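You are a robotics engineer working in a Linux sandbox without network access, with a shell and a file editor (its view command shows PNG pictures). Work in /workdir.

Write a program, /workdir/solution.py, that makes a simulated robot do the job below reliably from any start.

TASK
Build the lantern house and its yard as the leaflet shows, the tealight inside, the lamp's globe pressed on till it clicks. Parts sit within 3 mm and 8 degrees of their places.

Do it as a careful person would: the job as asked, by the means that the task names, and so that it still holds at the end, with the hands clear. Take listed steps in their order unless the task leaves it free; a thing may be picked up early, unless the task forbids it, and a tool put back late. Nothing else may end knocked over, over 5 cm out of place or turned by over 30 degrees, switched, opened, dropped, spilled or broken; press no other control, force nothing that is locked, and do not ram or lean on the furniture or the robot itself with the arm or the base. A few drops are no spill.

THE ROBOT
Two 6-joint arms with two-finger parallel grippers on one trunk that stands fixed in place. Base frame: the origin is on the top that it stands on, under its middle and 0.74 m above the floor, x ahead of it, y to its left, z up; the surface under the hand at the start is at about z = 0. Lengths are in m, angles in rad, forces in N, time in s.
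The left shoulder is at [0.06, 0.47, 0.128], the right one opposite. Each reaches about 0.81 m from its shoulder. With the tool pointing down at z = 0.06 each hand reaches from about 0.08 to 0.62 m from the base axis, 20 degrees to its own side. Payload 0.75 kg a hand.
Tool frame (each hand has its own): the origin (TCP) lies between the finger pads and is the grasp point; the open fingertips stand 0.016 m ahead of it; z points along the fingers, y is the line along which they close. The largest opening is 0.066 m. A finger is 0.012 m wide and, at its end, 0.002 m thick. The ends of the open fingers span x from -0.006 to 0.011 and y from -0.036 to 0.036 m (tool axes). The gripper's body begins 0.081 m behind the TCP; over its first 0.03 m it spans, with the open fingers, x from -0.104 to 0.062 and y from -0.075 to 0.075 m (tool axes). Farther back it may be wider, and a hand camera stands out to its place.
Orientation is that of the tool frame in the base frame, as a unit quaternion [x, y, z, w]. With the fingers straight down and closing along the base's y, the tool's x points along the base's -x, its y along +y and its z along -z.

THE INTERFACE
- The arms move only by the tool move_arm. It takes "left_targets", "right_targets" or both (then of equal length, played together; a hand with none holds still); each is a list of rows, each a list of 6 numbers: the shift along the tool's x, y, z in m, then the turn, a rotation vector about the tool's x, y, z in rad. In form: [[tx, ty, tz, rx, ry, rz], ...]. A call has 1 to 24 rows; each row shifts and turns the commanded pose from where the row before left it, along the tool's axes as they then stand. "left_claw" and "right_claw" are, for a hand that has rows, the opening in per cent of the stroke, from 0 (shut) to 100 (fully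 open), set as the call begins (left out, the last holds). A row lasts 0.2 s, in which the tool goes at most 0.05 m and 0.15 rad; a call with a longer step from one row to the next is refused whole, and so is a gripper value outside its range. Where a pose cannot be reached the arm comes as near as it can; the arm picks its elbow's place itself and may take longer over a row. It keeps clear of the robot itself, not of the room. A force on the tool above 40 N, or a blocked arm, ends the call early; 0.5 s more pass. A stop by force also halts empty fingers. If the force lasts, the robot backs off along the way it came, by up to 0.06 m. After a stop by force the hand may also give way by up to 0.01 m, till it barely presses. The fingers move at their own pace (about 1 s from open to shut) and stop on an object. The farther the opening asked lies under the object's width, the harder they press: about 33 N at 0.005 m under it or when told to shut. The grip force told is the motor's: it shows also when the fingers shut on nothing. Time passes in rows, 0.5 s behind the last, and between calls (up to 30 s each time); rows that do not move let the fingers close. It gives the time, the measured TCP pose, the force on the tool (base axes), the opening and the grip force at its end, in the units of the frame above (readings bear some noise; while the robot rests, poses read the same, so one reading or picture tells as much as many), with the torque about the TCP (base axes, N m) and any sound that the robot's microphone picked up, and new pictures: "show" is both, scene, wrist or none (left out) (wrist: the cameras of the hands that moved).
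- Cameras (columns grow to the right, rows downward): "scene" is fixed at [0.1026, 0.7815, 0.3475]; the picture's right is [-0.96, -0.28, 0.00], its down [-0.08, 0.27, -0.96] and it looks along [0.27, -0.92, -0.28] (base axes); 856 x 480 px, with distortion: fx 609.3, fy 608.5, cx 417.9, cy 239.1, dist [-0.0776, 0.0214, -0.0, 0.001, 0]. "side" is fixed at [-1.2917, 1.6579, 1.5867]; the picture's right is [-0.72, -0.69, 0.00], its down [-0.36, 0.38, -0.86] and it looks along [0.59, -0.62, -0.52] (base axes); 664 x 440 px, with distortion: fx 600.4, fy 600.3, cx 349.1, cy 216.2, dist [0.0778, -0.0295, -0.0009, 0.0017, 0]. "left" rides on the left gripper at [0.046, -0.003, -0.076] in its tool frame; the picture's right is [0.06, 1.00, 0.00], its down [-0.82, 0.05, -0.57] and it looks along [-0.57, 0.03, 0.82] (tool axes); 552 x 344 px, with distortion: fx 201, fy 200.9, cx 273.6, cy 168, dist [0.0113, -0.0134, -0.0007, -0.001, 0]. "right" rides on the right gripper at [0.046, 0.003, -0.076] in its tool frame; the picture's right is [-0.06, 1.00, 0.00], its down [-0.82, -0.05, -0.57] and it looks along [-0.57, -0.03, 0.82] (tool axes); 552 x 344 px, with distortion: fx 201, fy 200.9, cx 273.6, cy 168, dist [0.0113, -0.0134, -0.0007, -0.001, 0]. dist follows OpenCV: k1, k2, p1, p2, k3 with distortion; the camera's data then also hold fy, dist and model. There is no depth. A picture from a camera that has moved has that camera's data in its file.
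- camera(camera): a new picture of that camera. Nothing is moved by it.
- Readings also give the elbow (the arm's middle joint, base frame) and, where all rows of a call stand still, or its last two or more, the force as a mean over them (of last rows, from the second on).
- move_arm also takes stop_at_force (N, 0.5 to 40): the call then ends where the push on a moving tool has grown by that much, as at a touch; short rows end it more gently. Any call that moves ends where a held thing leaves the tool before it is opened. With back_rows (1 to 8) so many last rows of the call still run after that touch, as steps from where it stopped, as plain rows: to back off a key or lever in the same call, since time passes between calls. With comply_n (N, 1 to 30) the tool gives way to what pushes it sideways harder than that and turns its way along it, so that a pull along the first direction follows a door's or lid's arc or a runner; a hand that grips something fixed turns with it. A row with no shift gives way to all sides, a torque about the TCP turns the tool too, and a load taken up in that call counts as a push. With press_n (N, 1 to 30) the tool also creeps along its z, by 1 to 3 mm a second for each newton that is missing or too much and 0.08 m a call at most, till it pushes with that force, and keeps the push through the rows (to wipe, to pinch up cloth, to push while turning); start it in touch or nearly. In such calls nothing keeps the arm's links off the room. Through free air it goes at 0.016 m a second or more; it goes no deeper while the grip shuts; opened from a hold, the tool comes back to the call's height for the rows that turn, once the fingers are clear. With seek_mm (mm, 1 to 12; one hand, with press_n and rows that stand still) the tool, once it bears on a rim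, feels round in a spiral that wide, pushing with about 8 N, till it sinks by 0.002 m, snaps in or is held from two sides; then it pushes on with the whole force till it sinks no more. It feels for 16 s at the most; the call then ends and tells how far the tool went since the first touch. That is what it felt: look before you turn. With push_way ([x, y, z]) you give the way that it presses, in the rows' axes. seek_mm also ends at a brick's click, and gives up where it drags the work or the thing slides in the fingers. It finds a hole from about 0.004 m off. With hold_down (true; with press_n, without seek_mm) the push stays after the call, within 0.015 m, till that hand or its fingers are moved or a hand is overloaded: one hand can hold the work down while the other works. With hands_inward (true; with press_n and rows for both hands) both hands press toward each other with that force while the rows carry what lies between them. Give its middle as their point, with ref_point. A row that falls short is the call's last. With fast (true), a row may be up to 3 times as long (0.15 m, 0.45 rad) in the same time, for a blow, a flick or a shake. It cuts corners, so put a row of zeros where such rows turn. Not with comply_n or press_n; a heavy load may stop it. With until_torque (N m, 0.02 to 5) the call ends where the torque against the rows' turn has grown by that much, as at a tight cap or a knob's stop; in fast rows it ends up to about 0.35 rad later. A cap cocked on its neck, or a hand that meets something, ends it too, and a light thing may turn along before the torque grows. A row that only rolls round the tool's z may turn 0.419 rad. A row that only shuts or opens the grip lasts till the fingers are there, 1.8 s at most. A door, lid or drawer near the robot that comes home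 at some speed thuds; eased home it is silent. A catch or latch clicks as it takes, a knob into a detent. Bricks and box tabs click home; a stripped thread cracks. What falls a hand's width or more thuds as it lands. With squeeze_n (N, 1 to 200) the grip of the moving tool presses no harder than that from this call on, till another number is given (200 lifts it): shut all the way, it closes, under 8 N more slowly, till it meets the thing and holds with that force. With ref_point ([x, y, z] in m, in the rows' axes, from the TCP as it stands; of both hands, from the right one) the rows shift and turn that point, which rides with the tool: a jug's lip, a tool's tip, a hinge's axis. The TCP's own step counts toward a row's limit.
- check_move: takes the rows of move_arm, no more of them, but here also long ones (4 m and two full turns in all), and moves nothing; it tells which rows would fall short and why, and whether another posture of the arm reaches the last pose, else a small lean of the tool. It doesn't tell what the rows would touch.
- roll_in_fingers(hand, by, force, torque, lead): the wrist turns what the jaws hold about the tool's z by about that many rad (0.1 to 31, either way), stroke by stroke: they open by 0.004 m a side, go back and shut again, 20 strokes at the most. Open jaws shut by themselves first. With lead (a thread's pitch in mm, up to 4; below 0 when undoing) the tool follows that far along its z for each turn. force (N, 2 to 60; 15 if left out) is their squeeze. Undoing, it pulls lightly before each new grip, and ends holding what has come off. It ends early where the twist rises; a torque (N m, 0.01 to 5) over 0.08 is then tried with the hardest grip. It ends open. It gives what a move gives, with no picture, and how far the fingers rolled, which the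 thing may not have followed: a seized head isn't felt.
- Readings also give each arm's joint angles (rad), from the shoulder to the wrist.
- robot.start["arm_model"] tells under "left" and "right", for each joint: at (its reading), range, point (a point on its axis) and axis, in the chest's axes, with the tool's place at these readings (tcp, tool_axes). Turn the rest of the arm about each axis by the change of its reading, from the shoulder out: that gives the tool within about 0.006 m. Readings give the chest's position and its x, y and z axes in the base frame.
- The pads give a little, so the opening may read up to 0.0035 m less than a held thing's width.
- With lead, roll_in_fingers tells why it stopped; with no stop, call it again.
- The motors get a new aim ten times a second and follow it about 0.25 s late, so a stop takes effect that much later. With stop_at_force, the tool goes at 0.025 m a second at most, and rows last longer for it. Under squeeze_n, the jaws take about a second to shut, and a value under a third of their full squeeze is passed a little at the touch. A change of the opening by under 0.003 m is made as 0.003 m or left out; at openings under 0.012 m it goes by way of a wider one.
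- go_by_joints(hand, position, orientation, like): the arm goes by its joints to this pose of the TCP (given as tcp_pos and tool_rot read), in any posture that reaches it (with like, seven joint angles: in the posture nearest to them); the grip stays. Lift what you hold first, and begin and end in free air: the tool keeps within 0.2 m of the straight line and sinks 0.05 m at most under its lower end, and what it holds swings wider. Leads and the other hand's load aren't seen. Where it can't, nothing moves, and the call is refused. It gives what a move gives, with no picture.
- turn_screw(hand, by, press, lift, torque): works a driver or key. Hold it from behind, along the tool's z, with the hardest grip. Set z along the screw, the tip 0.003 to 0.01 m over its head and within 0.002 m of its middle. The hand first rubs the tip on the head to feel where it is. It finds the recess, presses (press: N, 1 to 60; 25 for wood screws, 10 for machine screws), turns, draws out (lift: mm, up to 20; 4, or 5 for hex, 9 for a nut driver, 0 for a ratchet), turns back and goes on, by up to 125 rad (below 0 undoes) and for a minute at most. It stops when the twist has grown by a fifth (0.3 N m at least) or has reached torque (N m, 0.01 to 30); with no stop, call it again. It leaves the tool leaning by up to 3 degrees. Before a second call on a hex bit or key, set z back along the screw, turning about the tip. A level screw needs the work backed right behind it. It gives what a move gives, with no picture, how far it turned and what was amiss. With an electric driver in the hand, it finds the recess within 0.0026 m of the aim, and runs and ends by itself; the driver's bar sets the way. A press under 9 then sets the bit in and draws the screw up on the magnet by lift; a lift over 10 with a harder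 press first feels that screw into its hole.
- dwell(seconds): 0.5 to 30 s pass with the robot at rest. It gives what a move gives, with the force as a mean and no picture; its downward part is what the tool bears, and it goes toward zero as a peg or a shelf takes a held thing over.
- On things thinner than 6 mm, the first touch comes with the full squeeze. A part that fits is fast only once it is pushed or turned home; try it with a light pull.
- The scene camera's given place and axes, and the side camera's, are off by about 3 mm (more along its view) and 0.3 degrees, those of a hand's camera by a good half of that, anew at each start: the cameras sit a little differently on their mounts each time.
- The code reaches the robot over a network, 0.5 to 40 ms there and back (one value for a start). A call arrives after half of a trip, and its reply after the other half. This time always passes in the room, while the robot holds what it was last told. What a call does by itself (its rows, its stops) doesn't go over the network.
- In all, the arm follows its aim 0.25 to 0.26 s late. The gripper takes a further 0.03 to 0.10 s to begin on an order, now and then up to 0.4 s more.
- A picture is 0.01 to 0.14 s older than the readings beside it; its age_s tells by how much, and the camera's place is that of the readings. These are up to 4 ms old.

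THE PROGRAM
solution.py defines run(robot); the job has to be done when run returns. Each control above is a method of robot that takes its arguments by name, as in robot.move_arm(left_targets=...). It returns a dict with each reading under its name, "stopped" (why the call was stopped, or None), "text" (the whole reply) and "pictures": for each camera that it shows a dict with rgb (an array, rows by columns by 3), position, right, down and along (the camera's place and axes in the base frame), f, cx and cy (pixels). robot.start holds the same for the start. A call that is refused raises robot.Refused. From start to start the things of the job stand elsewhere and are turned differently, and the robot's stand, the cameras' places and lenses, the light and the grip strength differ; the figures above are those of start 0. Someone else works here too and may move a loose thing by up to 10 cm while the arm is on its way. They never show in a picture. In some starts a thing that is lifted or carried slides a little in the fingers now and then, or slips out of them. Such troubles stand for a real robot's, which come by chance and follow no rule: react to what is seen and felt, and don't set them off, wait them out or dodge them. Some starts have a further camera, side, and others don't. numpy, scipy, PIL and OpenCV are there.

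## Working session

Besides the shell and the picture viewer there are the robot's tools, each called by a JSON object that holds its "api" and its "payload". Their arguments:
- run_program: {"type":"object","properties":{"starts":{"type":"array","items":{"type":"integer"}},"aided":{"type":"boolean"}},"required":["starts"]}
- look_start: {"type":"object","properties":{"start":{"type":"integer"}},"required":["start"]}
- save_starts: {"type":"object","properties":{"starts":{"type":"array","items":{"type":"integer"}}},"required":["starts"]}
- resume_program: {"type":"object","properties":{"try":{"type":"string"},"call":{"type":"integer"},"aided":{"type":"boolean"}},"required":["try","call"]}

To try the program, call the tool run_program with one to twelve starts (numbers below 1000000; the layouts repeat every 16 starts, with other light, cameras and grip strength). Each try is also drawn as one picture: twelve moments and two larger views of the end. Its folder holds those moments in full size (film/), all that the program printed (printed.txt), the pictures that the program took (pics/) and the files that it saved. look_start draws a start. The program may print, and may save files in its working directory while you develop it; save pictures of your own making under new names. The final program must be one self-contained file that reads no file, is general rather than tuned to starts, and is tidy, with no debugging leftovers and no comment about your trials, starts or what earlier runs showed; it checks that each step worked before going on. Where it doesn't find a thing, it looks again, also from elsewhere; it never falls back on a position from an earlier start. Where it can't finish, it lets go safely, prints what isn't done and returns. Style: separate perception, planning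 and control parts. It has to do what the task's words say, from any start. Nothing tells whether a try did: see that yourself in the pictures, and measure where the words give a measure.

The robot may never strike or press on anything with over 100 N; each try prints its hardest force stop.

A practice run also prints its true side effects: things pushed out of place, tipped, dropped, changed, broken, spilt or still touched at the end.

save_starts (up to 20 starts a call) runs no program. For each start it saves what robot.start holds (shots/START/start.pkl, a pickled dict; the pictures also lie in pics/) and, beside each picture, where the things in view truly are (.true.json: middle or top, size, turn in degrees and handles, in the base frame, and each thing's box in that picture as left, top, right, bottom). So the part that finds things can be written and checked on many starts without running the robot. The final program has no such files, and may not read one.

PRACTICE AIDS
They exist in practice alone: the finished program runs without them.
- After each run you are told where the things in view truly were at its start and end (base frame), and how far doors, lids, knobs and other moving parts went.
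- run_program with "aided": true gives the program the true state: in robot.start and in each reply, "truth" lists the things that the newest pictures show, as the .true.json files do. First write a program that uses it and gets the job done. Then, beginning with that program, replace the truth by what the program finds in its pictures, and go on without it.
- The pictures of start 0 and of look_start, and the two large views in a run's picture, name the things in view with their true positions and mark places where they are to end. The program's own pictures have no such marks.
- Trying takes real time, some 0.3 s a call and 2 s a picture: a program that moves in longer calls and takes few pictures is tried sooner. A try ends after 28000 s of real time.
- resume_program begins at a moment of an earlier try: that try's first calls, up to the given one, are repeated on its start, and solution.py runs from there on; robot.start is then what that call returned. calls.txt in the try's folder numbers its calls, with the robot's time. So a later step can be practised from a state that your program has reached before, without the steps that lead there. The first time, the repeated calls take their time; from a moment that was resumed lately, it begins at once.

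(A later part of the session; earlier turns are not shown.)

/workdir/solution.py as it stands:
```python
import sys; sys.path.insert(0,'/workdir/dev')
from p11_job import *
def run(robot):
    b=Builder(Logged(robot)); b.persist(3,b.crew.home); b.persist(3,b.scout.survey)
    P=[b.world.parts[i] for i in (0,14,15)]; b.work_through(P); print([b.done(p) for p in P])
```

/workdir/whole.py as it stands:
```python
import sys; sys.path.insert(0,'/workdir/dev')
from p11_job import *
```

```bash
cd /workdir; cat dev/p8_grips.py
```

```text
from p7_planning import *
#--
# =====================================================================================
# Planning: grips, and the way of a part from hand to hand to its place
# =====================================================================================

PINCH = np.array([3.5, 0.0, 11.5])
HOVER, HANDOVER_COST, REGRASP_COST = 12.0, 5.0, 25.0


class Grips:
    """The ways to hold a kind of part: the tool's poses in its frame, the widths there, and what each costs.

    A spot is a point between the fingertips, the line along which they close, the width and a cost.
    `rise` is how far the part goes down into its place, `caught` from how far above that its place guides
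    it, `shorts` at which heights it may be let go, `lean` by how many degrees it is tipped to get one edge
    in first, and `spare` the least room left beside each open finger. With `deeper`, the fingers had best
    reach so much farther past the spot. `tilts` are the degrees by which it may go in askew, if need be.
    """

    def __init__(self, kind, spots, rise, caught, shorts=(0,), lean=0, spare=4.5, step=7.5, deeper=0.0, tilts=()):
        self.kind, self.rise, self.caught, self.shorts, self.lean, self.spare = kind, rise, caught, shorts, lean, spare
        self.leeways = [EYE[None]] + [np.array([turn(Z, way) @ turn(X, tilt) @ turn(Z, spin - way)
                                                for way in range(0, 360, 45) for spin in (0, -5, 5)]) for tilt in tilts]
        rolls = np.array([turn(Y, a) @ turn(Z, flip) @ pose(-PINCH) for a in np.arange(0, 360, step) for flip in (0, 180)])
        tools, widths, costs = [], [], []
        for (point, closing, width, cost), depth in product(spots, {0.0, deeper}):
            ahead = -Z if abs(closing[2]) < 0.9 else Y
            around = pose(point, np.c_[np.cross(closing, ahead), closing, ahead]) @ rolls @ shift(z=depth)
            x, y, z = placed_points(np.linalg.inv(around), kind.points).transpose(2, 0, 1)
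            share = (FINGERTIP - z) / 62.4
            beside = (share > 0) & (x > -1.5 - 22.3 * share) & (x < 8.6 + 12.9 * share)
            fits = ~(beside & (np.abs(y) > width / 2 + 6.17 * share + 0.4)).any(1) & (z.min(1) > -62)
            for variant in kind.turns:
                tools.append(variant @ around[fits])
                widths.append(np.full(fits.sum(), width))
                costs.append(cost + 1.5 * (deeper - depth) + np.maximum(0, -10 - z.min(1))[fits] / 80)
        self.tools, self.widths, self.costs = map(np.concatenate, (tools, widths, costs))

    def opening(self, width):
        return np.minimum(width + 2 * self.spare, FULL_OPENING)

    def holds(self, part):
        """Whether a part is so far into its place that this guides it."""
        off = part.offset()
        return abs(off[2]) < self.caught and np.hypot(*off[:2]) < 4.5 and np.linalg.norm(off[3:]) < np.radians(20)

    def halfway(self, part):
        """Whether a part is well on its way into its place, but not yet guided by it."""
        off = part.offset()
        return self.caught <= off[2] < self.rise - 14 and np.hypot(*off[:2]) < 10

    def entry(self, goal, short, tip=0):
        """The part's poses on its way down to where it is let go. It may tip one way (1) or the other (-1)."""
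        path, height = [goal @ shift(z=self.rise + 2.5)], self.rise - 4.0
        if self.lean and tip:
            side = tip * goal[:3, 0]
            edge = goal[:3, 3] + side * self.kind.box[1, 0]
            tipped = pose(edge) @ turn(np.cross(Z, side), self.lean) @ pose(-edge) @ goal
            path = [pose(out * side + (self.rise + up) * Z) @ tipped for out, up in ((-1.2, 2.5), (-1.2, -3.3), (1, -3.3))]
            path.append(pose(0.6 * side + (self.rise - 5.5) * Z) @ goal)
            height = self.rise - 11.0
        last = short or -1.0
        steps = np.linspace(max(height, last), last, 1 + int(max(0, np.ceil((height - last) / 8))))
        return path + [goal @ shift(z=z) for z in steps]


def face_spots(thickness, *places):
    return [((x, 0, z), Y, thickness, cost) for x, z, cost in places]


def edge_spots(z, width, cost=4):
    """Across a flat part that lies on its face."""
    return [((0, 3, z), X, width, cost)]


def wall_grips(kind):
    half = kind.box[1, 0]
    spots = face_spots(5, (0, 52, 0), (0, 56, 0.3), (8, 52, 0.3), (14, 54, 0.8), (half - 11, 32, 2), (half - 11, 12, 2), (0, 12, 2))
    spots += edge_spots(32, 2 * half) if 2 * half < FULL_OPENING else [((0, 3, 32), Z, WALL_HEIGHT, 6)]
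    return Grips(kind, spots, WALL_HEIGHT, 46, (0, 8, 16, 28), lean=7)


GRIPS = {grips.kind: grips for grips in (
    wall_grips(DOOR_WALL), wall_grips(BACK_WALL), wall_grips(SHORT_WALL),
    Grips(TABBED_FIR, face_spots(4, (0, 39, 0), (0, 28, 0), (8, 49, 0.8), (7, 68, 1.5), (0, 8, 3)) + edge_spots(17, 52), SLOT_DEPTH + 1, 7),
    Grips(POINTED_FIR, face_spots(4, (9, 56, 0.3), (10, 36, 0.3), (0, 62, 0.2), (13, 12, 1.5)) + edge_spots(6, 52), 74, 32, (0, 8, 16, 23)),
    Grips(FENCE, face_spots(4, (0, 30.5, 0), (10.5, 30.5, 1), (0, 7, 3), (17, 15, 3)) + edge_spots(25, 48), SLOT_DEPTH, 6),
    Grips(LAMP, [((0, 0, z), Y, 8.2, cost) for z, cost in ((38, 0), (60, 0.5))] + [((0, 0, 15), Y, 15, 1)], SLOT_DEPTH, 6, spare=6, step=15),
    Grips(TEALIGHT, [((0, 0, z), Y, 37, cost) for z, cost in ((12, 0), (14, 2), (16, 4))], 4.8, 3.6, (0, 2),
          step=3.75, tilts=(2, 4, 7)),
    Grips(GLOBE, [((0, 0, 0), Y, 21, 0)], 8.3, 5.5, (3,), spare=5, step=15, deeper=2.3),
    Grips(CHIMNEY, [((0, 0, 13), Y, 16, 0)], 12.8, 8, spare=5, step=15),
    Grips(ROOF, [((x, 0, 45.7), Y, 13, abs(x) / 8) for x in (0, -10, 10)], 7, 3.5),
)}


def raised(poses, height):
    return shift(z=height) @ poses


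def descent(tool):
    """The way down that keeps a thing between the open fingers."""
    return unit(tool[2, 1] * tool[:3, 1] - Z)


def unlikeness(tools, tool):
    return np.linalg.norm((tools - tool)[:, :3] * (1, 1, 1, 0.04), axis=(1, 2))


def distinct(tools, costs, count):
    """The cheapest of these tool poses that are not much alike."""
    chosen, costs = [], costs.copy()
    while len(chosen) < count and np.isfinite(costs.min()):
        chosen.append(costs.argmin())
        costs[unlikeness(tools, tools[chosen[-1]]) < 0.6] = np.inf
    return chosen


class Transfers:
    """Rates grips by how well the arms can take a part up with them, pass it on and set it in."""

    def __init__(self, world, planner):
        self.world, self.planner, self.settings = world, planner, {}

    def rate(self, side, part, tools, openings, rise, least_ease=0.0, least_gap=1.0):
        """What it costs to have the tool at these poses, and above them by the rise."""
        costs = np.full(len(tools), np.inf)
        hand, room = self.world.hands[side], self.planner.room([part])
        for opening in np.unique(openings):
            mover = Mover(hand, room, opening)
            index = np.flatnonzero((openings == opening) & (tools[:, 2, 2] < -0.25))
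            _, first, same = np.unique(tools[index].round(2).reshape(-1, 16) + 0.0, axis=0, return_index=True, return_inverse=True)
            low = tools[index[first]]
            q, above = hand.solve(low), hand.solve(raised(low, rise))
            ease = np.where(np.abs(q - above).max(1) < 0.9, np.minimum(mover.ease(q), mover.ease(above)), -1)
            cost = np.full(len(low), np.inf)
            for chunk in chunks(np.flatnonzero(ease > least_ease), 300):
                gap = mover.clearance(q[chunk])
                cost[chunk] = np.where(gap >= least_gap, 0.25 / (ease[chunk] + 0.08) + 3 / np.maximum(gap, 0.5), np.inf)
            costs[index] = (cost + 0.7 * (1 + low[:, 2, 2]))[same.ravel()]
        return costs

    def taking(self, side, part):
        """The cost of taking the part up with each grip; those tried before at this place cost more."""
        grips = GRIPS[part.kind]
        tools = part.place @ grips.tools
        slant = np.abs(tools[:, 2, 1])
        costs, level = np.full(len(tools), np.inf), slant < 0.35
        costs[level] = self.rate(side, part, raised(tools[level], 1.0), grips.opening(grips.widths[level]), 35, -0.05, 0)
        for tried in part.tried:
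            costs += 3 * np.exp(-(unlikeness(tools, tried) / 0.4) ** 2)
        return costs + grips.costs + 3 * slant

    def widest_opening(self, side, part, tool, width):
        """The widest opening that the room around a resting part leaves the fingers."""
        openings = GRIPS[part.kind].opening(width + np.array([14, 9, 5, 0]))
        q = self.world.hands[side].solve(raised(tool, 1.0))[None]
        gaps = [self.planner.mover(side, opening, [part]).clearance(q)[0] for opening in openings]
        return openings[np.minimum(gaps, 5).argmax()]

    def setting(self, side, part, goals, tools, widths, *limits):
        """The cost of setting the part in with each grip: for each height of letting go and each of these poses."""
        grips = GRIPS[part.kind]
        tools = (goals[:, None] @ tools).reshape(-1, 4, 4)
        openings = np.tile(grips.opening(widths), len(goals))
        costs = [self.rate(side, part, raised(tools, short), openings, grips.rise + HOVER - short, *limits) + short / 16
                 for short in grips.shorts]
        return np.reshape(costs, (len(costs), len(goals), -1))

    def entry(self, part, goal, short):
        """The way down into its place that suits the arm which holds a part."""
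        mover = Mover(part.hand, self.planner.room([part]), part.hand.opening)

        def merit(path):
            q = part.hand.solve(np.array(path[:4]) @ inverse(part.in_hand))
            return min(mover.ease(q).min() + 0.06, 0.03 * mover.clearance(q).min())

        tipped = max((GRIPS[part.kind].entry(goal, short, tip) for tip in (1, -1)), key=merit)
        return tipped if merit(tipped) > 0 else GRIPS[part.kind].entry(goal, short)

    def resting(self, part, count=8000):
        """The tool's pose at which a held part rests on a free place that both arms reach, as upright as can be."""
        rng, kind, room = self.planner.rng, part.kind, self.planner.room()
        sides = np.r_[np.repeat(UPRIGHTS[:1], 6, 0), UPRIGHTS] if not kind.flat else UPRIGHTS
        poses = np.tile(EYE, (count, 1, 1))
        poses[:, :3, :3] = about(2, rng.uniform(0, 2 * np.pi, count)) @ sides[rng.integers(len(sides), size=count)]
        if kind is GLOBE:
            poses[:, :3, :3] = Rotation.from_quat(rng.normal(size=(count, 4))).as_matrix()
        poses[:, :2, 3] = rng.uniform((-205, -180), (-120, 180), (count, 2))
        poses[:, 2, 3] = MAT_TOP - placed_points(poses, kind.rim)[..., 2].min(1)
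        foot = placed_points(poses, kind.rim) * (1, 1, 0)
        poses = poses[(room.heights_at(foot).min(1) > MAT_TOP - 1) & (room.clearance(foot + (MAT_TOP + 19) * Z) >= 18)]
        tools, middles = poses @ inverse(part.in_hand), placed_points(poses, kind.middle[None])[:, 0]
        costs = self.rate(part.hand.side, part, tools, np.full(len(tools), GRIPS[kind].opening(part.width + 4)), 30)
        costs += middles[:, 2] / 10 + (middles[:, 1] - self.world.trunk[1, 3]) ** 2 / 100 ** 2
        costs -= 4 * poses[:, 2, 2] * (not kind.flat)
        if not np.isfinite(costs).any():
            raise Trouble(f"no place to put the {part.name} down")
        return tools[costs.argmin()]

    def worth(self, side, part):
        """The least cost of setting the part in with each of its grips."""
        grips = GRIPS[part.kind]
        if (side, part) not in self.settings:
            self.settings[side, part] = self.setting(side, part, part.goal @ part.kind.turns, grips.tools, grips.widths).min((0, 1))
        return self.settings[side, part]

    def first_grip(self, part):
        """The hand and the grip with which to take a part up, or None."""
        grips, self.settings = GRIPS[part.kind], {}
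        taking = {side: self.taking(side, part) for side in SIDES}
        direct = {side: taking[side] + self.worth(side, part) for side in SIDES}
        options = [(costs.min(), side, costs.argmin()) for side, costs in direct.items()]
        if not part.kind.flat:
            regrasping = {side: taking[side] + REGRASP_COST + 4 * grips.tools[:, 2, 2] for side in SIDES}
            options += [(costs.min(), side, costs.argmin()) for side, costs in regrasping.items()]
        for hops, side in product((1, 2), SIDES):
            for i in distinct(grips.tools, taking[side], 8):
                if taking[side][i] + hops * HANDOVER_COST + 3 < min(options)[0]:
                    way = self.next_grip(side, part, grips.tools[i], grips.widths[i], hops)
                    options += [(taking[side][i] + way[0], side, i)] if way else []
        cost, side, index = min(options)
        note('plan', part.name, side, cost, 'direct', direct[side][index], apply(grips.tools[index], PINCH), grips.tools[index][:3, 2])  #dbg
        return (side, index) if np.isfinite(cost) else None

    def next_grip(self, giver, part, tool, width, hops):
        """The cost, the other hand's grip and the two arms' postures for passing a part on, or None."""
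        if part.kind is GLOBE:
            return None
        grips, taker = GRIPS[part.kind], opposite(giver)
        worth, holder = self.worth(taker, part), self.holder(giver, part, tool, width)
        if hops == 2:
            ends = self.worth(giver, part) + grips.costs
            worth = np.full(len(ends), np.inf)
            for k in distinct(grips.tools, ends, 4):
                worth = np.minimum(worth, ends[k] + HANDOVER_COST + self.crowding(grips, grips.tools[k], grips.widths[k]))
        costs = worth + grips.costs + HANDOVER_COST + self.crowding(grips, tool, width, np.isfinite(worth))
        options = []
        for j in distinct(grips.tools, costs, 8):
            if not options or costs[j] + 1 < min(options)[0]:
                ease, postures = self.meetings(holder, self.standoff(holder, inverse(tool) @ grips.tools[j]))
                options += [(costs[j] + ease[0], j, postures)] if len(ease) else []
        return min(options, default=None)

    def holder(self, side, part, tool, width):
        return Mover(self.world.hands[side], self.planner.room([part]), width, (part.kind, inverse(tool)))

    @staticmethod
    def standoff(holder, relative):
        """The other hand's way to a pose in the holder's frame, from where it is clear of that hand and its load."""
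        path, balls = np.array([relative @ shift(z=-back) for back in range(0, 160, 10)]), hand_balls(FULL_OPENING)
        gaps = gap_between(with_radius(placed_points(path, balls[:, :3]), balls[:, 3]), holder.balls)
        return path[[max(5, np.minimum(gaps, 20).argmax()), 0]]

    @staticmethod
    def crowding(grips, tool, width, among=True):
        """The cost of having the other hand at each grip beside this one; endless where they would touch."""
        others = inverse(tool) @ grips.tools
        costs = np.full(len(others), np.inf)
        own_balls, own_fingers = hand_balls(width), cKDTree(finger_points(width))
        for other_width in np.unique(grips.widths):
            index = np.flatnonzero(among & (others[:, 2, 2] < 0.4) & (grips.widths == other_width))
            balls = hand_balls(grips.opening(other_width))
            balls = with_radius(placed_points(others[index], balls[:, :3]), balls[:, 3])
            big = own_balls[:, 3] > 20
            index = index[np.minimum(gap_between(balls[:, big], own_balls), gap_between(balls, own_balls[big])) > 12]
            if len(index):
                fingers = np.concatenate([finger_points(other_width), finger_points(grips.opening(other_width)) - 8 * Z])
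                gap = own_fingers.query(placed_points(others[index], fingers[fingers[:, 2] > -16]), distance_upper_bound=20)[0].min(1)
                costs[index] = np.where(gap > 5, 10 / np.clip(gap, 5, 20) + 0.5 * others[index, 2, 2], np.inf)
        return costs

    def showing(self, part, way):
        """The two arms' postures at which the free one sees a held part from a way in the holder's frame, or None."""
        mount = self.world.hands[opposite(part.hand.side)].calibration.mount
        aside = Rotation.align_vectors([-way], [(0, -0.42, 1)])[0].as_matrix()
        cameras = [pose(apply(part.in_hand, part.kind.middle)) @ turn(way, roll) @ pose(135 * way, aside) for roll in range(0, 360, 45)]
        holder = self.holder(part.hand.side, part, inverse(part.in_hand), part.width)
        options = [self.meetings(holder, [camera @ inverse(mount)], 3000) for camera in cameras]
        return min(((costs[0], pairs[0]) for costs, pairs in options if len(costs)), key=lambda o: o[0], default=(0, None))[1]

    def meetings(self, holder, path, count=10000):
        """Where the other hand can go along a path given in the holder's frame.

        Gives the costs and, best first, the pairs of the holder's posture and the other's at the path's start.
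        """
        rng, other = self.planner.rng, Mover(self.world.hands[opposite(holder.hand.side)], holder.room, FULL_OPENING)
        tools = np.tile(EYE, (count, 1, 1))
        tools[:, :3, :3] = Rotation.from_quat(rng.normal(size=(count, 4))).as_matrix()
        tools[:, :3, 3] = rng.uniform((-220, -130, 100), (-110, 130, 240), (count, 3))
        own = np.array([holder.hand.solve(tools @ shift(z=-back)) for back in (0, 60)])
        others = np.array([other.hand.solve(tools @ relative) for relative in path])
        ease = np.minimum(holder.ease(own).min(0), other.ease(others).min(0))
        ease[np.maximum(np.ptp(own, axis=0), np.ptp(others, axis=0)).max(1) > 0.9] = 0
        cost = 0.3 / (np.abs(ease) + 0.08) + tools[:, 2, 3] / 200
        best = np.flatnonzero(ease > 0.05)
        best = best[np.argsort(cost[best])[:120]]
        for q, other_q in ((own[0], others[0]), (own[0], others[-1]), (own[1], others[-1])):
            if len(best):
                (_, hand, links), (_, other_hand, other_links) = holder.bodies(q[best]), other.bodies(other_q[best])
                gap = np.minimum(gap_between(links, np.concatenate([other_hand, other_links], 1)), gap_between(hand, other_links))
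                best = best[(gap > 25) & (np.minimum(holder.clearance(q[best]), other.clearance(other_q[best])) >= 26)]
        return cost[best], np.stack([own[0, best], others[0, best]], 1)
```

```bash
cd /workdir; cp whole.py solution.py; cat dev/p7_planning.py
```

```text
from p6_finding import *
#--
# =====================================================================================
# Planning: free room, routes and viewpoints
# =====================================================================================

CELL = 2.0
MAP_ORIGIN, MAP_SIZE = np.array([-560.0, -660.0]), (420, 660)
MARGINS = (26.0, 18.0, 12.0, 8.0, 5.0, 3.0, 1.0, 0.0)
ELBOW_REACH_Y = 525.0
# The radii and heights of the zone about an arm's base that the robot keeps its hand out of, roughly
KEEP_OUT = ((118, 91), (45, 176))


class Trouble(Exception):
    """A step that did not work out."""


def heights_of(shape, place):
    """The cells of the map that a shape covers, and its height over each."""
    corners = apply(place, np.concatenate([solid.quads.reshape(-1, 3) for solid in shape.solids]))
    low, high = (np.clip((edge[:2] - MAP_ORIGIN) / CELL + pad, 0, MAP_SIZE).astype(int)
                 for edge, pad in ((corners.min(0), 0), (corners.max(0), 2)))
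    cells = np.s_[low[0]:high[0], low[1]:high[1]]
    grid = np.mgrid[cells].transpose(1, 2, 0) * CELL + MAP_ORIGIN
    above = np.array([*corners.mean(0)[:2], 1e5])
    rays = (np.c_[grid.reshape(-1, 2), np.zeros(grid[..., 0].size)] - above) / above[2]
    depth = shape.cast(apply(inverse(place), above), rays @ place[:3, :3])[0]
    return cells, np.maximum(above[2] - depth, 0).reshape(grid.shape[:2])


def surface_points(corners, spacing):
    """Points on the surface of a solid given by the four corners of each of its two ends."""
    a = np.array(corners, float)[:, (0, 1, 3, 2)].reshape(2, 2, 2, 3)
    steps = [np.linspace(0, 1, 2 + int(np.linalg.norm(np.diff(a, axis=k), axis=-1).mean() / spacing)) for k in range(3)]
    grid = np.stack(np.meshgrid(*steps), -1).reshape(-1, 3)
    u, v, w = (np.c_[1 - t, t] for t in grid[((grid == 0) | (grid == 1)).any(1)].T)
    return np.einsum("ni,nj,nk,ijkx->nx", u, v, w, a)


def block_points(x, y, length, width, low, high, spacing):
    return surface_points([[(*p, z) for p in rectangle(x, y, length, width)] for z in (low, high)], spacing)


FINGER_POINTS = np.concatenate([surface_points([finger_section(FINGERTIP), finger_section(-8)], 4),
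                                surface_points([finger_section(-8), finger_section(-43)], 7),
                                block_points(0, 16.5, 52, 23, -73, -43, 11)])
BODY_POINTS = np.concatenate([block_points(*size, 16) for size in HAND_BLOCKS])
FINGER_BALLS = np.array([(3, 1, 11, 7), (2, 3, 1, 10), (1, 7, -13, 15), (0, 12, -32, 23), (0, 16, -57, 29)], float)
BODY_BALLS = np.array([(0, -55, -85, 31), (0, -19, -85, 33), (0, 19, -85, 33), (0, 55, -85, 31), (46, 0, -91, 24),
                       (-82, 0, -109, 36), (-40, 0, -114, 26), (0, 0, -122, 38), (0, 0, -162, 38)], float)


def finger_points(opening):
    finger = FINGER_POINTS + (0, opening / 2, 0)
    return np.concatenate([finger, finger * (1, -1, 1)])


def hand_balls(opening):
    finger = FINGER_BALLS + (0, opening / 2, 0, 0)
    return np.concatenate([finger, finger * (1, -1, 1, 1), BODY_BALLS])


def gap_between(a, b):
    """The least gap between two sets of balls, (..., n, 4) and (..., m, 4)."""
    apart = a[..., :, None, :3] - b[..., None, :, :3]
    return (np.sqrt(np.einsum("...i,...i", apart, apart)) - a[..., :, None, 3] - b[..., None, :, 3]).min((-2, -1))


def chunks(items, size):
    return [items[first:first + size] for first in range(0, len(items), size)]


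def with_radius(points, radius):
    return np.concatenate([points, np.broadcast_to(radius, points.shape[:-1])[..., None]], -1)


class Room:
    """The heights of all that stands on the table, grown by several margins and at least up to a floor."""

    def __init__(self, heights, floor):
        self.heights, heights = heights, np.maximum(heights, floor)
        self.grown = [cv2.dilate(heights, np.ones((2 * int(np.ceil(m / CELL)) + 1,) * 2, np.uint8)).ravel() + m
                      for m in MARGINS]

    @staticmethod
    def cells(points):
        i, j = (np.clip((points[..., k] - MAP_ORIGIN[k]) / CELL + 0.5, 0, MAP_SIZE[k] - 1).astype(np.int32) for k in (0, 1))
        return i * MAP_SIZE[1] + j

    def heights_at(self, points):
        return self.heights.ravel()[self.cells(points)]

    def clearance(self, points):
        """The widest margin that all points of each set, (sets, n, 3), keep."""
        cells, z = self.cells(points).ravel(), points[..., 2].ravel()
        out, within = np.full(len(points), MARGINS[0]), np.arange(len(z))
        for grown, less in zip(self.grown, (*MARGINS[1:], -1)):
            within = within[z[within] < grown[cells[within]]]
            out[within // points.shape[1]] = less
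        return out


class Mover:
    """One arm as the planner sees it: its opening and load, and the room and the other arm to keep clear of."""

    def __init__(self, hand, room, opening, load=None, other=None):
        self.hand, self.room, self.other = hand, room, other
        self.points = np.concatenate([finger_points(opening), BODY_POINTS])
        self.balls = self.bare = hand_balls(opening)
        if load is not None:
            kind, in_hand = load
            self.points = np.concatenate([self.points, apply(in_hand, kind.points)])
            self.balls = np.concatenate([[(*apply(in_hand, kind.middle), kind.radius)], self.balls])

    def bodies(self, q):
        """The tool's poses, and balls that cover the hand and the arm."""
        tool, joints, _ = self.hand.calibration.links(q)
        share = np.linspace(0, 1, 7)[:, None]
        shoulder, elbow, wrist = (joints[..., k, None, :] for k in (1, 2, 4))
        links = np.concatenate([with_radius(shoulder + share * (elbow - shoulder), np.r_[75, [48] * 6]),
                                with_radius(elbow + share[1:] * (wrist - elbow), 36)], -2)
        return tool, with_radius(placed_points(tool, self.balls[:, :3]), self.balls[:, 3]), links

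    def off_base(self, q):
        """How far the hand is outside the zone about its arm's base."""
        chain = self.hand.chain
        balls = placed_points(chain.forward(q), self.bare[:, :3])
        out = np.linalg.norm(balls[..., :2] - chain.shoulder[:2], axis=-1)
        gaps = np.min([np.maximum(out - radius, balls[..., 2] - height) for radius, height in KEEP_OUT], axis=0)
        return (gaps - self.bare[:, 3]).min(-1)

    def ease(self, q):
        """About how many radians each posture is from the joints' ends, singular postures and the arm's base."""
        chain = self.hand.chain
        room = np.minimum(q - chain.limits[:, 0], chain.limits[:, 1] - q).min(-1) - 0.08
        room = np.minimum(room, np.minimum(q[..., 2] - chain.straight - 0.3, q[..., 4] - 0.25))
        room = np.minimum(room, np.interp(self.off_base(q), (-60, -25, 0, 100), (-0.4, -0.06, 0, 1.5)))
        elbow = self.hand.calibration.links(q)[1][..., 2, :]
        return np.minimum(room, np.minimum((ELBOW_REACH_Y - np.abs(elbow[..., 1])) / 100, q[..., 1] + 0.55))

    def clearance(self, q):
        """The least gap to anything, for an array of postures."""
        tool, hand, links = self.bodies(q)
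        gap = self.room.clearance(placed_points(tool, self.points))
        gap = np.minimum(gap, self.room.clearance(links[:, 8:, :3] - (0, 0, 36)))
        gap = np.minimum(gap, gap_between(hand[:, :-2], links[:, :-2]) + 10)
        return np.minimum(gap, self.apart(q))

    def apart(self, q):
        """The gap to the other arm, less a margin."""
        if self.other is None:
            return np.full(len(q), np.inf)
        return gap_between(np.concatenate(self.bodies(q)[1:], -2), self.other) - 10

    def in_sight(self, eyes, target, free=12.0):
        """From which of these places a point is hidden neither by the room nor by the other arm."""
        line = target + np.linspace(0, 1, 80)[:, None] ** 1.5 * (eyes[:, None] - target)
        hidden = line[..., 2] < self.room.heights_at(line)
        if self.other is not None:
            balls = self.other[np.linalg.norm(self.other[:, :3] - target, axis=1) > self.other[:, 3]]
            hidden |= (np.linalg.norm(line[:, :, None] - balls[:, :3], axis=3) < 0.8 * balls[:, 3]).any(2)
        return ~(hidden & (np.linalg.norm(line - target, axis=2) > free)).any(1)

    def travel(self, a, b):
        """About how many millimetres the hand goes between postures."""
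        return np.linalg.norm((b - a) * (450, 450, 350, 170, 200, 110), axis=-1)

    def backed_off(self, tool, way, least=15):
        """The tool's pose as far back along a way as it takes to be clear, and can be reached."""
        tools = np.array([pose(-back * way) @ tool for back in range(least, least + 100, 5)])
        q = self.hand.solve(tools)
        ease, apart = self.ease(q), self.apart(q)
        reached = np.logical_and.accumulate((ease >= min(0, ease[0] - 0.01)) & (apart >= min(0, apart[0] - 3)))
        return tools[np.minimum(self.clearance(q[reached]), 12).argmax()]

    def route(self, start, goal, rng):
        """Postures that lead from one to the other, in straight lines of the joints, or None."""
        ends = np.array([start, goal])
        end_gaps, end_off, end_ease = self.clearance(ends), self.off_base(ends), min(0, self.ease(ends).min())
        known = {}

        def free(i, j):
            if (i, j) not in known:
                line = np.linspace(nodes[i], nodes[j], 2 + int(self.travel(nodes[i], nodes[j]) / 14))
                away = np.maximum(self.travel(line[:, None], ends) - 15 - 5 * np.clip(end_gaps, 3, 12), 0)
                needed = np.minimum((end_gaps - 0.1 + 0.12 * away).min(1), 17.9)
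                known[i, j] = (self.ease(line).min() >= end_ease - 0.05 and (self.clearance(line) >= needed).all()
                               and (self.off_base(line) >= np.minimum((end_off - 1 + 0.12 * away).min(1), 5)).all())
            return known[i, j]

        nodes = ends
        if end_gaps[1] < 0 or self.ease(goal) < -0.13:
            return None
        if free(0, 1):
            return [goal]
        between = start + rng.choice([0, 0.5, 1], (600, 1)) * (goal - start)
        tools = self.hand.calibration.tool(between + rng.normal(size=(600, 6)) * rng.uniform(0, 0.3, (600, 1)))
        tools[:, :3, 3] += rng.normal(size=(600, 3)) * (25, 25, 0) + rng.uniform(20, 150, (600, 1)) * Z
        tools[:, :3, 3] += rng.uniform(0, 0.3, (600, 1)) * (self.bodies(start)[2][0, :3] - tools[:, :3, 3]) * (1, 1, 0)
        lifted = [end - (0, angle, 0, 0, 0, 0) for end in ends for angle in (0.06, 0.1, 0.15, 0.22, 0.3)]
        vias = np.concatenate([lifted, self.hand.calibration.solve(tools)])
        vias = vias[self.ease(vias) > 0]
        nodes = np.concatenate([ends, vias[self.clearance(vias) >= 18][:120]])
        out, home = self.travel(start, nodes), self.travel(nodes, goal)
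        lengths = (out[:, None] + self.travel(nodes[:, None], nodes) + home + 60 * (1 - np.eye(len(nodes))))[2:, 2:]
        for k in np.argsort(lengths, axis=None)[:4000]:
            i, j = np.add(np.unravel_index(k, lengths.shape), 2)
            if free(0, i) and free(j, 1) and (i == j or free(i, j)):
                return [*nodes[[i] if i == j else [i, j]], goal]
            if len(known) > 500:
                break
        return None


class Planner:
    def __init__(self, world):
        self.world, self.rng = world, np.random.default_rng(0)
        x, y = np.mgrid[:MAP_SIZE[0], :MAP_SIZE[1]] * CELL + MAP_ORIGIN[:, None, None]
        easel = np.where((x > 124) & (np.abs(y) < 430), np.minimum(6 + 1.7 * (x - 124), 340), 0)
        cloths = np.where((y > 408) & (x > -170) | (y < -408) & (x > np.maximum(-165, -112 + 0.6 * (y + 408))), 70, 0)
        self.ground = np.maximum(easel, cloths).astype(np.float32)
        bases = [(ARM_BASE, world.trunk @ pose(hand.chain.shoulder)) for hand in world.hands.values()]
        for shape, place in [(shape, EYE) for shape in FIXTURES.values()] + bases + [(TRUNK, world.trunk)]:
            cells, heights = heights_of(shape, place)
            self.ground[cells] = np.maximum(self.ground[cells], heights)
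        self.covers, self.rooms = {}, {}

    def room(self, without=()):
        """The room as it stands, but for what is held and the given parts."""
        parts = [part for part in self.world.parts if part.place is not None and not part.hand and part not in without]
        floor = 80 if any(part.kind is ROOF and part.pose is None for part in self.world.parts) else 0
        keys = (*((part.name, part.place.round(1).tobytes()) for part in parts), floor)
        if keys not in self.rooms:
            heights = self.ground.copy()
            for part, key in zip(parts, keys):
                if key not in self.covers:
                    self.covers[key] = heights_of(part.kind.shape, part.place)
                cells, cover = self.covers[key]
                heights[cells] = np.maximum(heights[cells], cover)
            self.rooms = {**dict(list(self.rooms.items())[-3:]), keys: Room(heights, floor)}
        return self.rooms[keys]

    def mover(self, side, opening=None, without=(), alone=False):
        """An arm with what it holds now."""
        hand = self.world.hands[side]
        load = next(((part.kind, part.in_hand) for part in self.world.parts if part.hand is hand), None)
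        mover = Mover(hand, self.room(without), hand.opening if opening is None else opening, load)
        if not alone:
            other = self.mover(opposite(side), without=without, alone=True)
            mover.other = np.concatenate(other.bodies(other.hand.q)[1:])
        return mover

    def viewpoints(self, mover, targets, cost, nearest=110.0, count=12000):
        """Postures, best first, from which a hand's camera sees some points beyond its fingers.

        cost(ways, distances) rates the directions from the points to the camera.
        """
        rng, calibration, targets = self.rng, mover.hand.calibration, np.reshape(targets, (-1, 3))
        ways = unit(rng.normal(size=(count, 3)))
        ways[:, 2] = np.abs(ways[:, 2])
        distance = nearest + 300 * rng.random(count) ** 2
        spot = unit(np.c_[rng.uniform(-0.4, 0.4, count), rng.uniform(-0.52, -0.33, count), np.ones(count)])
        across = unit(np.cross(ways, rng.normal(size=(count, 3))))
        right = unit(np.cross(Y, spot))
        cameras = np.tile(EYE, (count, 1, 1))
        cameras[:, :3, :3] = (np.stack([across, np.cross(-ways, across), -ways], 2)
                              @ np.stack([right, np.cross(spot, right), spot], 1))
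        cameras[:, :3, 3] = targets.mean(0) + ways * distance[:, None]
        q = calibration.solve(cameras @ inverse(calibration.mount))
        index = np.flatnonzero(mover.ease(q) > 0.05)
        index = index[np.argsort(cost(ways[index], distance[index]) + mover.travel(mover.hand.q, q[index]) / 800)]
        for chunk in chunks(index, 150):
            for target in targets:
                chunk = chunk[mover.in_sight(cameras[chunk, :3, 3], target)]
            if len(chunk):
                yield from q[chunk[mover.clearance(q[chunk]) >= 18]]
```

```bash
cd /workdir; cat dev/p11_job.py
```

```text
from p10_scout import *
#--
# =====================================================================================
# Control: the job
# =====================================================================================

ALLOWED_HEIGHT = 2.0
WIGGLE = np.array([(0.5, 1, 0), (-0.5, -1, 0), (-1, 0.5, 0), (1, -0.5, 0)])
DITHER = ((0, 0), (0, 0), (0.3, 0.3), (-0.3, -0.3), (-0.5, 0.5), (0.5, -0.5))
PECKS = ((0, 0), (2.5, 0), (-2.5, 0), (0, 2.5), (0, -2.5), (5, 0), (-5, 0))


class Handler:
    """The single acts with a part: taking it up, passing it on, setting it in and pressing it home."""

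    def __init__(self, world, planner, crew, scout):
        self.world, self.planner, self.crew, self.scout = world, planner, crew, scout
        self.arms, self.transfers = crew.arms, Transfers(world, planner)

    def arms_for(self, part):
        """The arm that holds a part, and the other one."""
        return self.arms[part.hand.side], self.arms[opposite(part.hand.side)]

    def withdraw(self, side, way=-Z, least=20):
        arm = self.arms[side]
        arm.line(self.planner.mover(side).backed_off(arm.hand.tool, way, least))

    def close_on(self, arm, part, width):
        """Shuts a hand on a part and checks that it got the right width of it."""
        before = arm.hand.opening
        arm.grip(0)
        note('closed', part.name, arm.hand.opening, width)  #dbg
        if abs(arm.hand.opening + 0.8 - width) > 1.5 + 0.03 * width:
            arm.grip(before)
            raise Trouble(f"the fingers missed the {part.name}")
        part.in_hand, part.hand, part.width = inverse(arm.hand.tool) @ part.pose, arm.hand, width

    def take(self, part):
        plan = self.transfers.first_grip(part)
        if plan is None:
            part.measured = False
            raise Trouble(f"no grip on the {part.name} is in reach")
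        (side, index), grips = plan, GRIPS[part.kind]
        arm, grip, width = self.arms[side], grips.tools[index], grips.widths[index]
        part.tried.append(part.place @ grip)
        way = descent(part.place @ grip)
        hover = self.planner.mover(side, FULL_OPENING).backed_off(part.place @ grip, way, 35)
        self.crew.go(side, arm.hand.solve(hover), FULL_OPENING)
        before = part.place
        self.scout.check(part, [arm.look()], NUDGED)
        tool = part.kind.nearest(part.place, before) @ grip
        arm.grip(self.transfers.widest_opening(side, part, tool, width))
        part.measured = False
        arm.approach(pose(-14 * way) @ tool, 1.5, way=way)
        arm.approach(tool, 0.8, way=way)
        self.close_on(arm, part, width)
        self.withdraw(side, least=25)

    def hand_over(self, part, plan):
        (_, index, postures), grips = plan, GRIPS[part.kind]
        (giver, taker), grip, width = self.arms_for(part), grips.tools[index], grips.widths[index]
        for own, other in postures[:4]:
            self.crew.go(giver.side, own)
            if taker.go(other, FULL_OPENING):
                break
        else:
            raise Trouble(f"no clear way for the {taker.side} hand to take over the {part.name}")
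        before, given = part.pose, part.width
        self.scout.refit_held(part, [giver.look(), taker.look()])
        taker.line(part.kind.nearest(part.pose, before) @ grip @ shift(z=-45), opening=grips.opening(width + 8))
        self.scout.refit_held(part, [giver.look(), taker.look()])
        tool = part.kind.nearest(part.pose, before) @ grip
        try:
            taker.approach(tool @ shift(z=-25), 1.5, way=tool[:3, 2])
            taker.approach(tool, 1.0, way=tool[:3, 2])
            self.close_on(taker, part, width)
            giver.grip(grips.opening(given + 4))
        finally:
            free = self.arms_for(part)[1]
            free.line(free.hand.tool @ shift(z=-60))

    def find_hole(self, part):
        """Shows the globe in the fingers to the other hand's camera, to see which way its hole points.

        A hole that shows from no side is taken to lie under a finger.
        """
        (arm, helper), in_hand = self.arms_for(part), part.in_hand
        for way in (-in_hand[:3, 2], Z, unit(Z + 3 * X), unit(Z - 3 * X)):
            postures = self.transfers.showing(part, way)
            if postures is not None:
                self.crew.go(arm.side, postures[0])
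                if helper.go(postures[1]) and self.scout.refit_hole(part, helper.look()):
                    return
        part.in_hand = pose(in_hand[:3, 3]) @ UPRIGHT

    def setting(self, part, goals=None):
        """The pose and the height of letting go that suit the present grip best, or None."""
        goals, grips = part.goal @ part.kind.turns if goals is None else goals, GRIPS[part.kind]
        for leeway in grips.leeways:
            trials = (goals[:, None] @ leeway).reshape(-1, 4, 4)
            costs = self.transfers.setting(part.hand.side, part, trials, inverse(part.in_hand)[None], np.array([part.width]), -0.06, 0)
            short, variant, _ = np.unravel_index(costs.argmin(), costs.shape)
            if np.isfinite(costs.min()):
                return trials[variant], grips.shorts[short]
        return None

    def bring(self, part):
        """Gets a part into a hand that can set it in, passing it on or putting it down as needed, and tells how."""
        for _ in range(5):
            if not part.hand:
                self.scout.locate(part)
                self.take(part)
            if part.kind is GLOBE and self.setting(part):
                self.find_hole(part)
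            setting = self.setting(part)
            if setting:
                return setting
            plans = (self.transfers.next_grip(part.hand.side, part, inverse(part.in_hand), part.width, hops) for hops in (1, 2))
            plan = next(filter(None, plans), None)
            if plan:
                self.hand_over(part, plan)
            else:
                self.put_down(part)
        raise Trouble(f"no grip was found with which the {part.name} can be set in")

    def watch(self, part, postures):
        """Brings the free hand's camera to where it sees what the holding hand's cannot."""
        tool = part.hand.tool
        own = unit(apply(tool, part.hand.calibration.mount[:3, 3]) - part.middle)

        def cost(ways, distances):
            facing = np.abs(ways @ tool[:3, 1])
            slant = 1.5 * (1 - facing) if part.kind.flat else np.abs(ways @ own) + np.abs(facing - 0.5)
            return distances / 150 + slant + np.abs(ways[:, 2] - 0.5)

        view = self.crew.observe(opposite(part.hand.side), [apply(part.pose, part.kind.foot + 3 * Z), part.middle], cost,
                                 100 + 0.5 * part.kind.radius, postures)
        if view is None:
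            raise Trouble(f"no view of the {part.name}")
        return view

    def wiggle(self, part, place):
        """Shakes a part that stands on the rim of its place, and tells whether it went in."""
        arm, tool = self.arms_for(part)[0], place @ inverse(part.in_hand)
        for size in (0.7, 1.3):
            arm.wiggle(tool, size * WIGGLE @ place[:3, :3].T)
            note('wiggled', part.beyond(place))  #dbg
            if part.beyond(place)[2] < 3:
                return True
        return False

    def peck(self, part, place):
        """Lifts a part that is stuck halfway a little and sets it down here and there; tells whether it went on."""
        arm, level = self.arms_for(part)[0], place @ shift(z=part.beyond(place)[2])
        for x, y in PECKS:
            for height in (3.5, -6):
                arm.line(level @ shift(x, y, height) @ inverse(part.in_hand), 10)
                note('peck', x, y, height, part.beyond(level))  #dbg
            if part.beyond(level)[2] < -3:
                return True
        return False

    def lower(self, part, path):
        """Leads a held part down a path into its place, as far as it goes with a light push."""
        arm, grips = self.arms_for(part)[0], GRIPS[part.kind]
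        for place in path:
            arm.line(place @ inverse(part.in_hand), 10)
            lag = part.beyond(place)
            note('lower', place[2, 3], lag)  #dbg
            if lag[2] >= 3:
                if not (self.peck if grips.halfway(part) else self.wiggle)(part, place):
                    return
            elif grips.halfway(part):
                arm.bias[:2] -= 0.5 * lag[:2]

    def set_in(self, part):
        goal, short = self.bring(part)
        (arm, helper), grips = self.arms_for(part), GRIPS[part.kind]
        hover = raised(goal, grips.rise + HOVER) @ inverse(part.in_hand)
        self.crew.go(arm.side, arm.hand.solve(self.planner.mover(arm.side).backed_off(hover, -Z, 0)))
        arm.line(hover)
        views = [arm.look(), self.watch(part, [arm.hand.solve(raised(goal, short) @ inverse(part.in_hand))])]
        self.scout.refit_held(part, views)
        if part.kind is GLOBE:
            arm.clicks = helper.clicks = 0
        for dither in DITHER[:3 if part.kind is GLOBE else None]:
            if part.seat:
                self.scout.check(part.seat, views, LEANING, 0.7)
            goal = part.kind.nearest(part.goal, part.pose) @ shift(*dither)
            if grips.halfway(part):
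                path = [place for place in grips.entry(goal, short) if place[2, 3] < part.pose[2, 3] - 3]
            else:
                goal, short = self.setting(part, goal[None]) or (None, None)
                if goal is None:
                    raise Trouble(f"the {part.name} has slid too far in the fingers")
                first, *path = self.transfers.entry(part, goal, short)
                arm.approach(first @ inverse(part.in_hand), 0.4, apply(part.in_hand, part.kind.foot), rounds=8)
            self.lower(part, path)
            views = [arm.look(), helper.look()]
            self.scout.refit_held(part, views)
            note('set', part.name, short, vec(part.offset()))  #dbg
            if grips.holds(part):
                break
            if not grips.halfway(part):
                arm.line(raised(goal, grips.rise + HOVER) @ inverse(part.in_hand))
                views = [arm.look(), helper.look()]
                self.scout.refit_held(part, views)
        else:
            raise Trouble(f"the {part.name} did not go in")
        part.place, part.hand, part.placed, part.doubted_at = part.kind.nearest(part.goal, goal), None, True, None
        arm.grip(grips.opening(part.width))
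        self.withdraw(arm.side, descent(arm.hand.tool), 25 + short)
        self.scout.check(part, [arm.look(), helper.look()], SEATED)
        part.measured = True
        note('RESULT', part.name, part.error())  #dbg

    def press(self, part):
        """Presses a part down with the fingertips: lightly, or harder and harder till the globe clicks."""
        opening, forces = (7.0, (6, 10, 14, 18, 22, 26)) if part.kind is GLOBE else (0.0, (4, 7))
        tips = np.array([turn(Z, a) @ turn(Y, 180 + b) @ shift(-PINCH[0], 0, -FINGERTIP)
                         for a in range(0, 360, 15) for b in (0, -15, 15, -30, 30)])

        def top():
            return pose(apply(part.place, (0, 0, 9.9 if part.kind is GLOBE else part.kind.top)))

        rated = {side: self.transfers.rate(side, part, top() @ tips, np.full(len(tips), opening), 20) + 30 * (1 + tips[:, 2, 2])
                 for side in SIDES}
        side = min(SIDES, key=lambda side: rated[side].min())
        if not np.isfinite(rated[side].min()):
            raise Trouble(f"the {part.name} cannot be pressed down")
        arm, tip = self.arms[side], tips[rated[side].argmin()]
        self.crew.go(side, arm.hand.solve(raised(top() @ tip, 20)), opening)
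        self.scout.check(part, [arm.look()], SEATED)
        arm.approach(raised(top() @ tip, 3), 0.6)
        arm.line(raised(top() @ tip, -1.5))
        for force in forces:
            if not (part.kind is GLOBE and self.crew.heard_click()):
                arm.push(-force * Z)
                note('press', force, arm.miss(top() @ tip))  #dbg
        self.withdraw(side)
        self.scout.check(part, self.scout.close_views(part), SEATED)
        note('RESULT', part.name, part.error())  #dbg

    def put_down(self, part):
        """Lets go of a held part just over a free place."""
        arm = self.arms_for(part)[0]
        tool = self.transfers.resting(part)
        self.crew.go(arm.side, arm.hand.solve(raised(tool, 30)))
        arm.approach(raised(tool, 1), 1.5)
        part.lose(part.pose)
        arm.grip(GRIPS[part.kind].opening(part.width + 4))
        self.withdraw(arm.side, descent(arm.hand.tool), 25)

    def recover(self):
        """Takes note of what has left the fingers, and gets the hands clear."""
        for part in self.world.parts:
            if part.hand and not part.hand.holds(part):
                below = (place for place in (part.place, part.goal) if np.linalg.norm((place - part.pose)[:2, 3]) < 12)
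                part.lose(next(below, None))
        tight = [side for side in SIDES if self.planner.mover(side, alone=True).clearance(self.arms[side].hand.q[None])[0] < 12]
        for side in tight:
            if opposite(side) not in tight:
                self.crew.parked(opposite(side))
            self.withdraw(side)
        self.crew.home()


class Builder:
    """Goes through the leaflet, and goes back to what has not worked out."""

    def __init__(self, robot):
        self.world = World(robot.start)
        for side in SIDES:
            self.world.view(side, robot.start["pictures"][side])
        self.planner = Planner(self.world)
        self.crew = Crew(robot, self.world, self.planner)
        self.scout = Scout(self.world, self.planner, self.crew)
        self.handler = Handler(self.world, self.planner, self.crew, self.scout)

    def persist(self, tries, step, *arguments):
        """Tries a step till it works, and tells whether it did."""
        for count in range(tries):
            try:
                if count:
                    self.handler.recover()
                step(*arguments)
                return True
            except (Trouble, ArithmeticError, LookupError, ValueError) as trouble:
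                print(f"Setback: {trouble}.")
                note('TROUBLE', trouble, '' if isinstance(trouble, Trouble) else __import__('traceback').format_exc()); checkpoint(self, 'trouble')  #dbg
        return False

    def done(self, part):
        """Whether a part is known to be in its place and all the way down."""
        if not (part.placed and part.measured):
            return False
        return self.crew.heard_click() if part.kind is GLOBE else part.error()[1] < ALLOWED_HEIGHT

    def install(self, part):
        for other in (*part.after, part):
            if not (other.hand or other.measured):
                self.scout.locate(other)
                other.placed = GRIPS[other.kind].holds(other)
            if not (other is part or other.placed):
                raise Trouble(f"the {other.name} has left its place")
        if not part.placed:
            self.handler.set_in(part)
        for _ in range(2):
            if not self.done(part):
                self.handler.press(part)
        if not self.done(part):
            part.placed = False
            raise Trouble(f"the {part.name} is not all the way down")

    def work_through(self, parts):
        """Puts in what is missing; tells whether the hands are free to go on."""
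        for part in parts:
            checkpoint(self, part.name) if not self.done(part) else None  #dbg
            for tries in (7,) if part.kind.flat else (3, 4):
                if not self.done(part) and all(map(self.done, part.after)) and not self.persist(tries, self.install, part):
                    self.persist(2, self.handler.recover)
                    if part.hand and not self.persist(3, self.handler.put_down, part):
                        return False
        return True

    def build(self):
        """Builds the kit, and returns the names of the parts that are not in their places."""
        self.persist(3, self.crew.home)
        self.persist(3, self.scout.survey)
        for _ in range(3):
            if not self.work_through(self.world.parts):
                break
            self.persist(2, self.scout.inspect)
            if all(map(self.done, self.world.parts)):
                break
        for side in SIDES:
            self.persist(2, self.crew.park, side)
        return [part.name for part in self.world.parts if not self.done(part)]


def run(robot):
    robot = Logged(robot)  #dbg
    missing = Builder(robot).build()
    print("Not done: " + ", ".join(missing) + "." if missing else "The lantern house and its yard are built.")
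```

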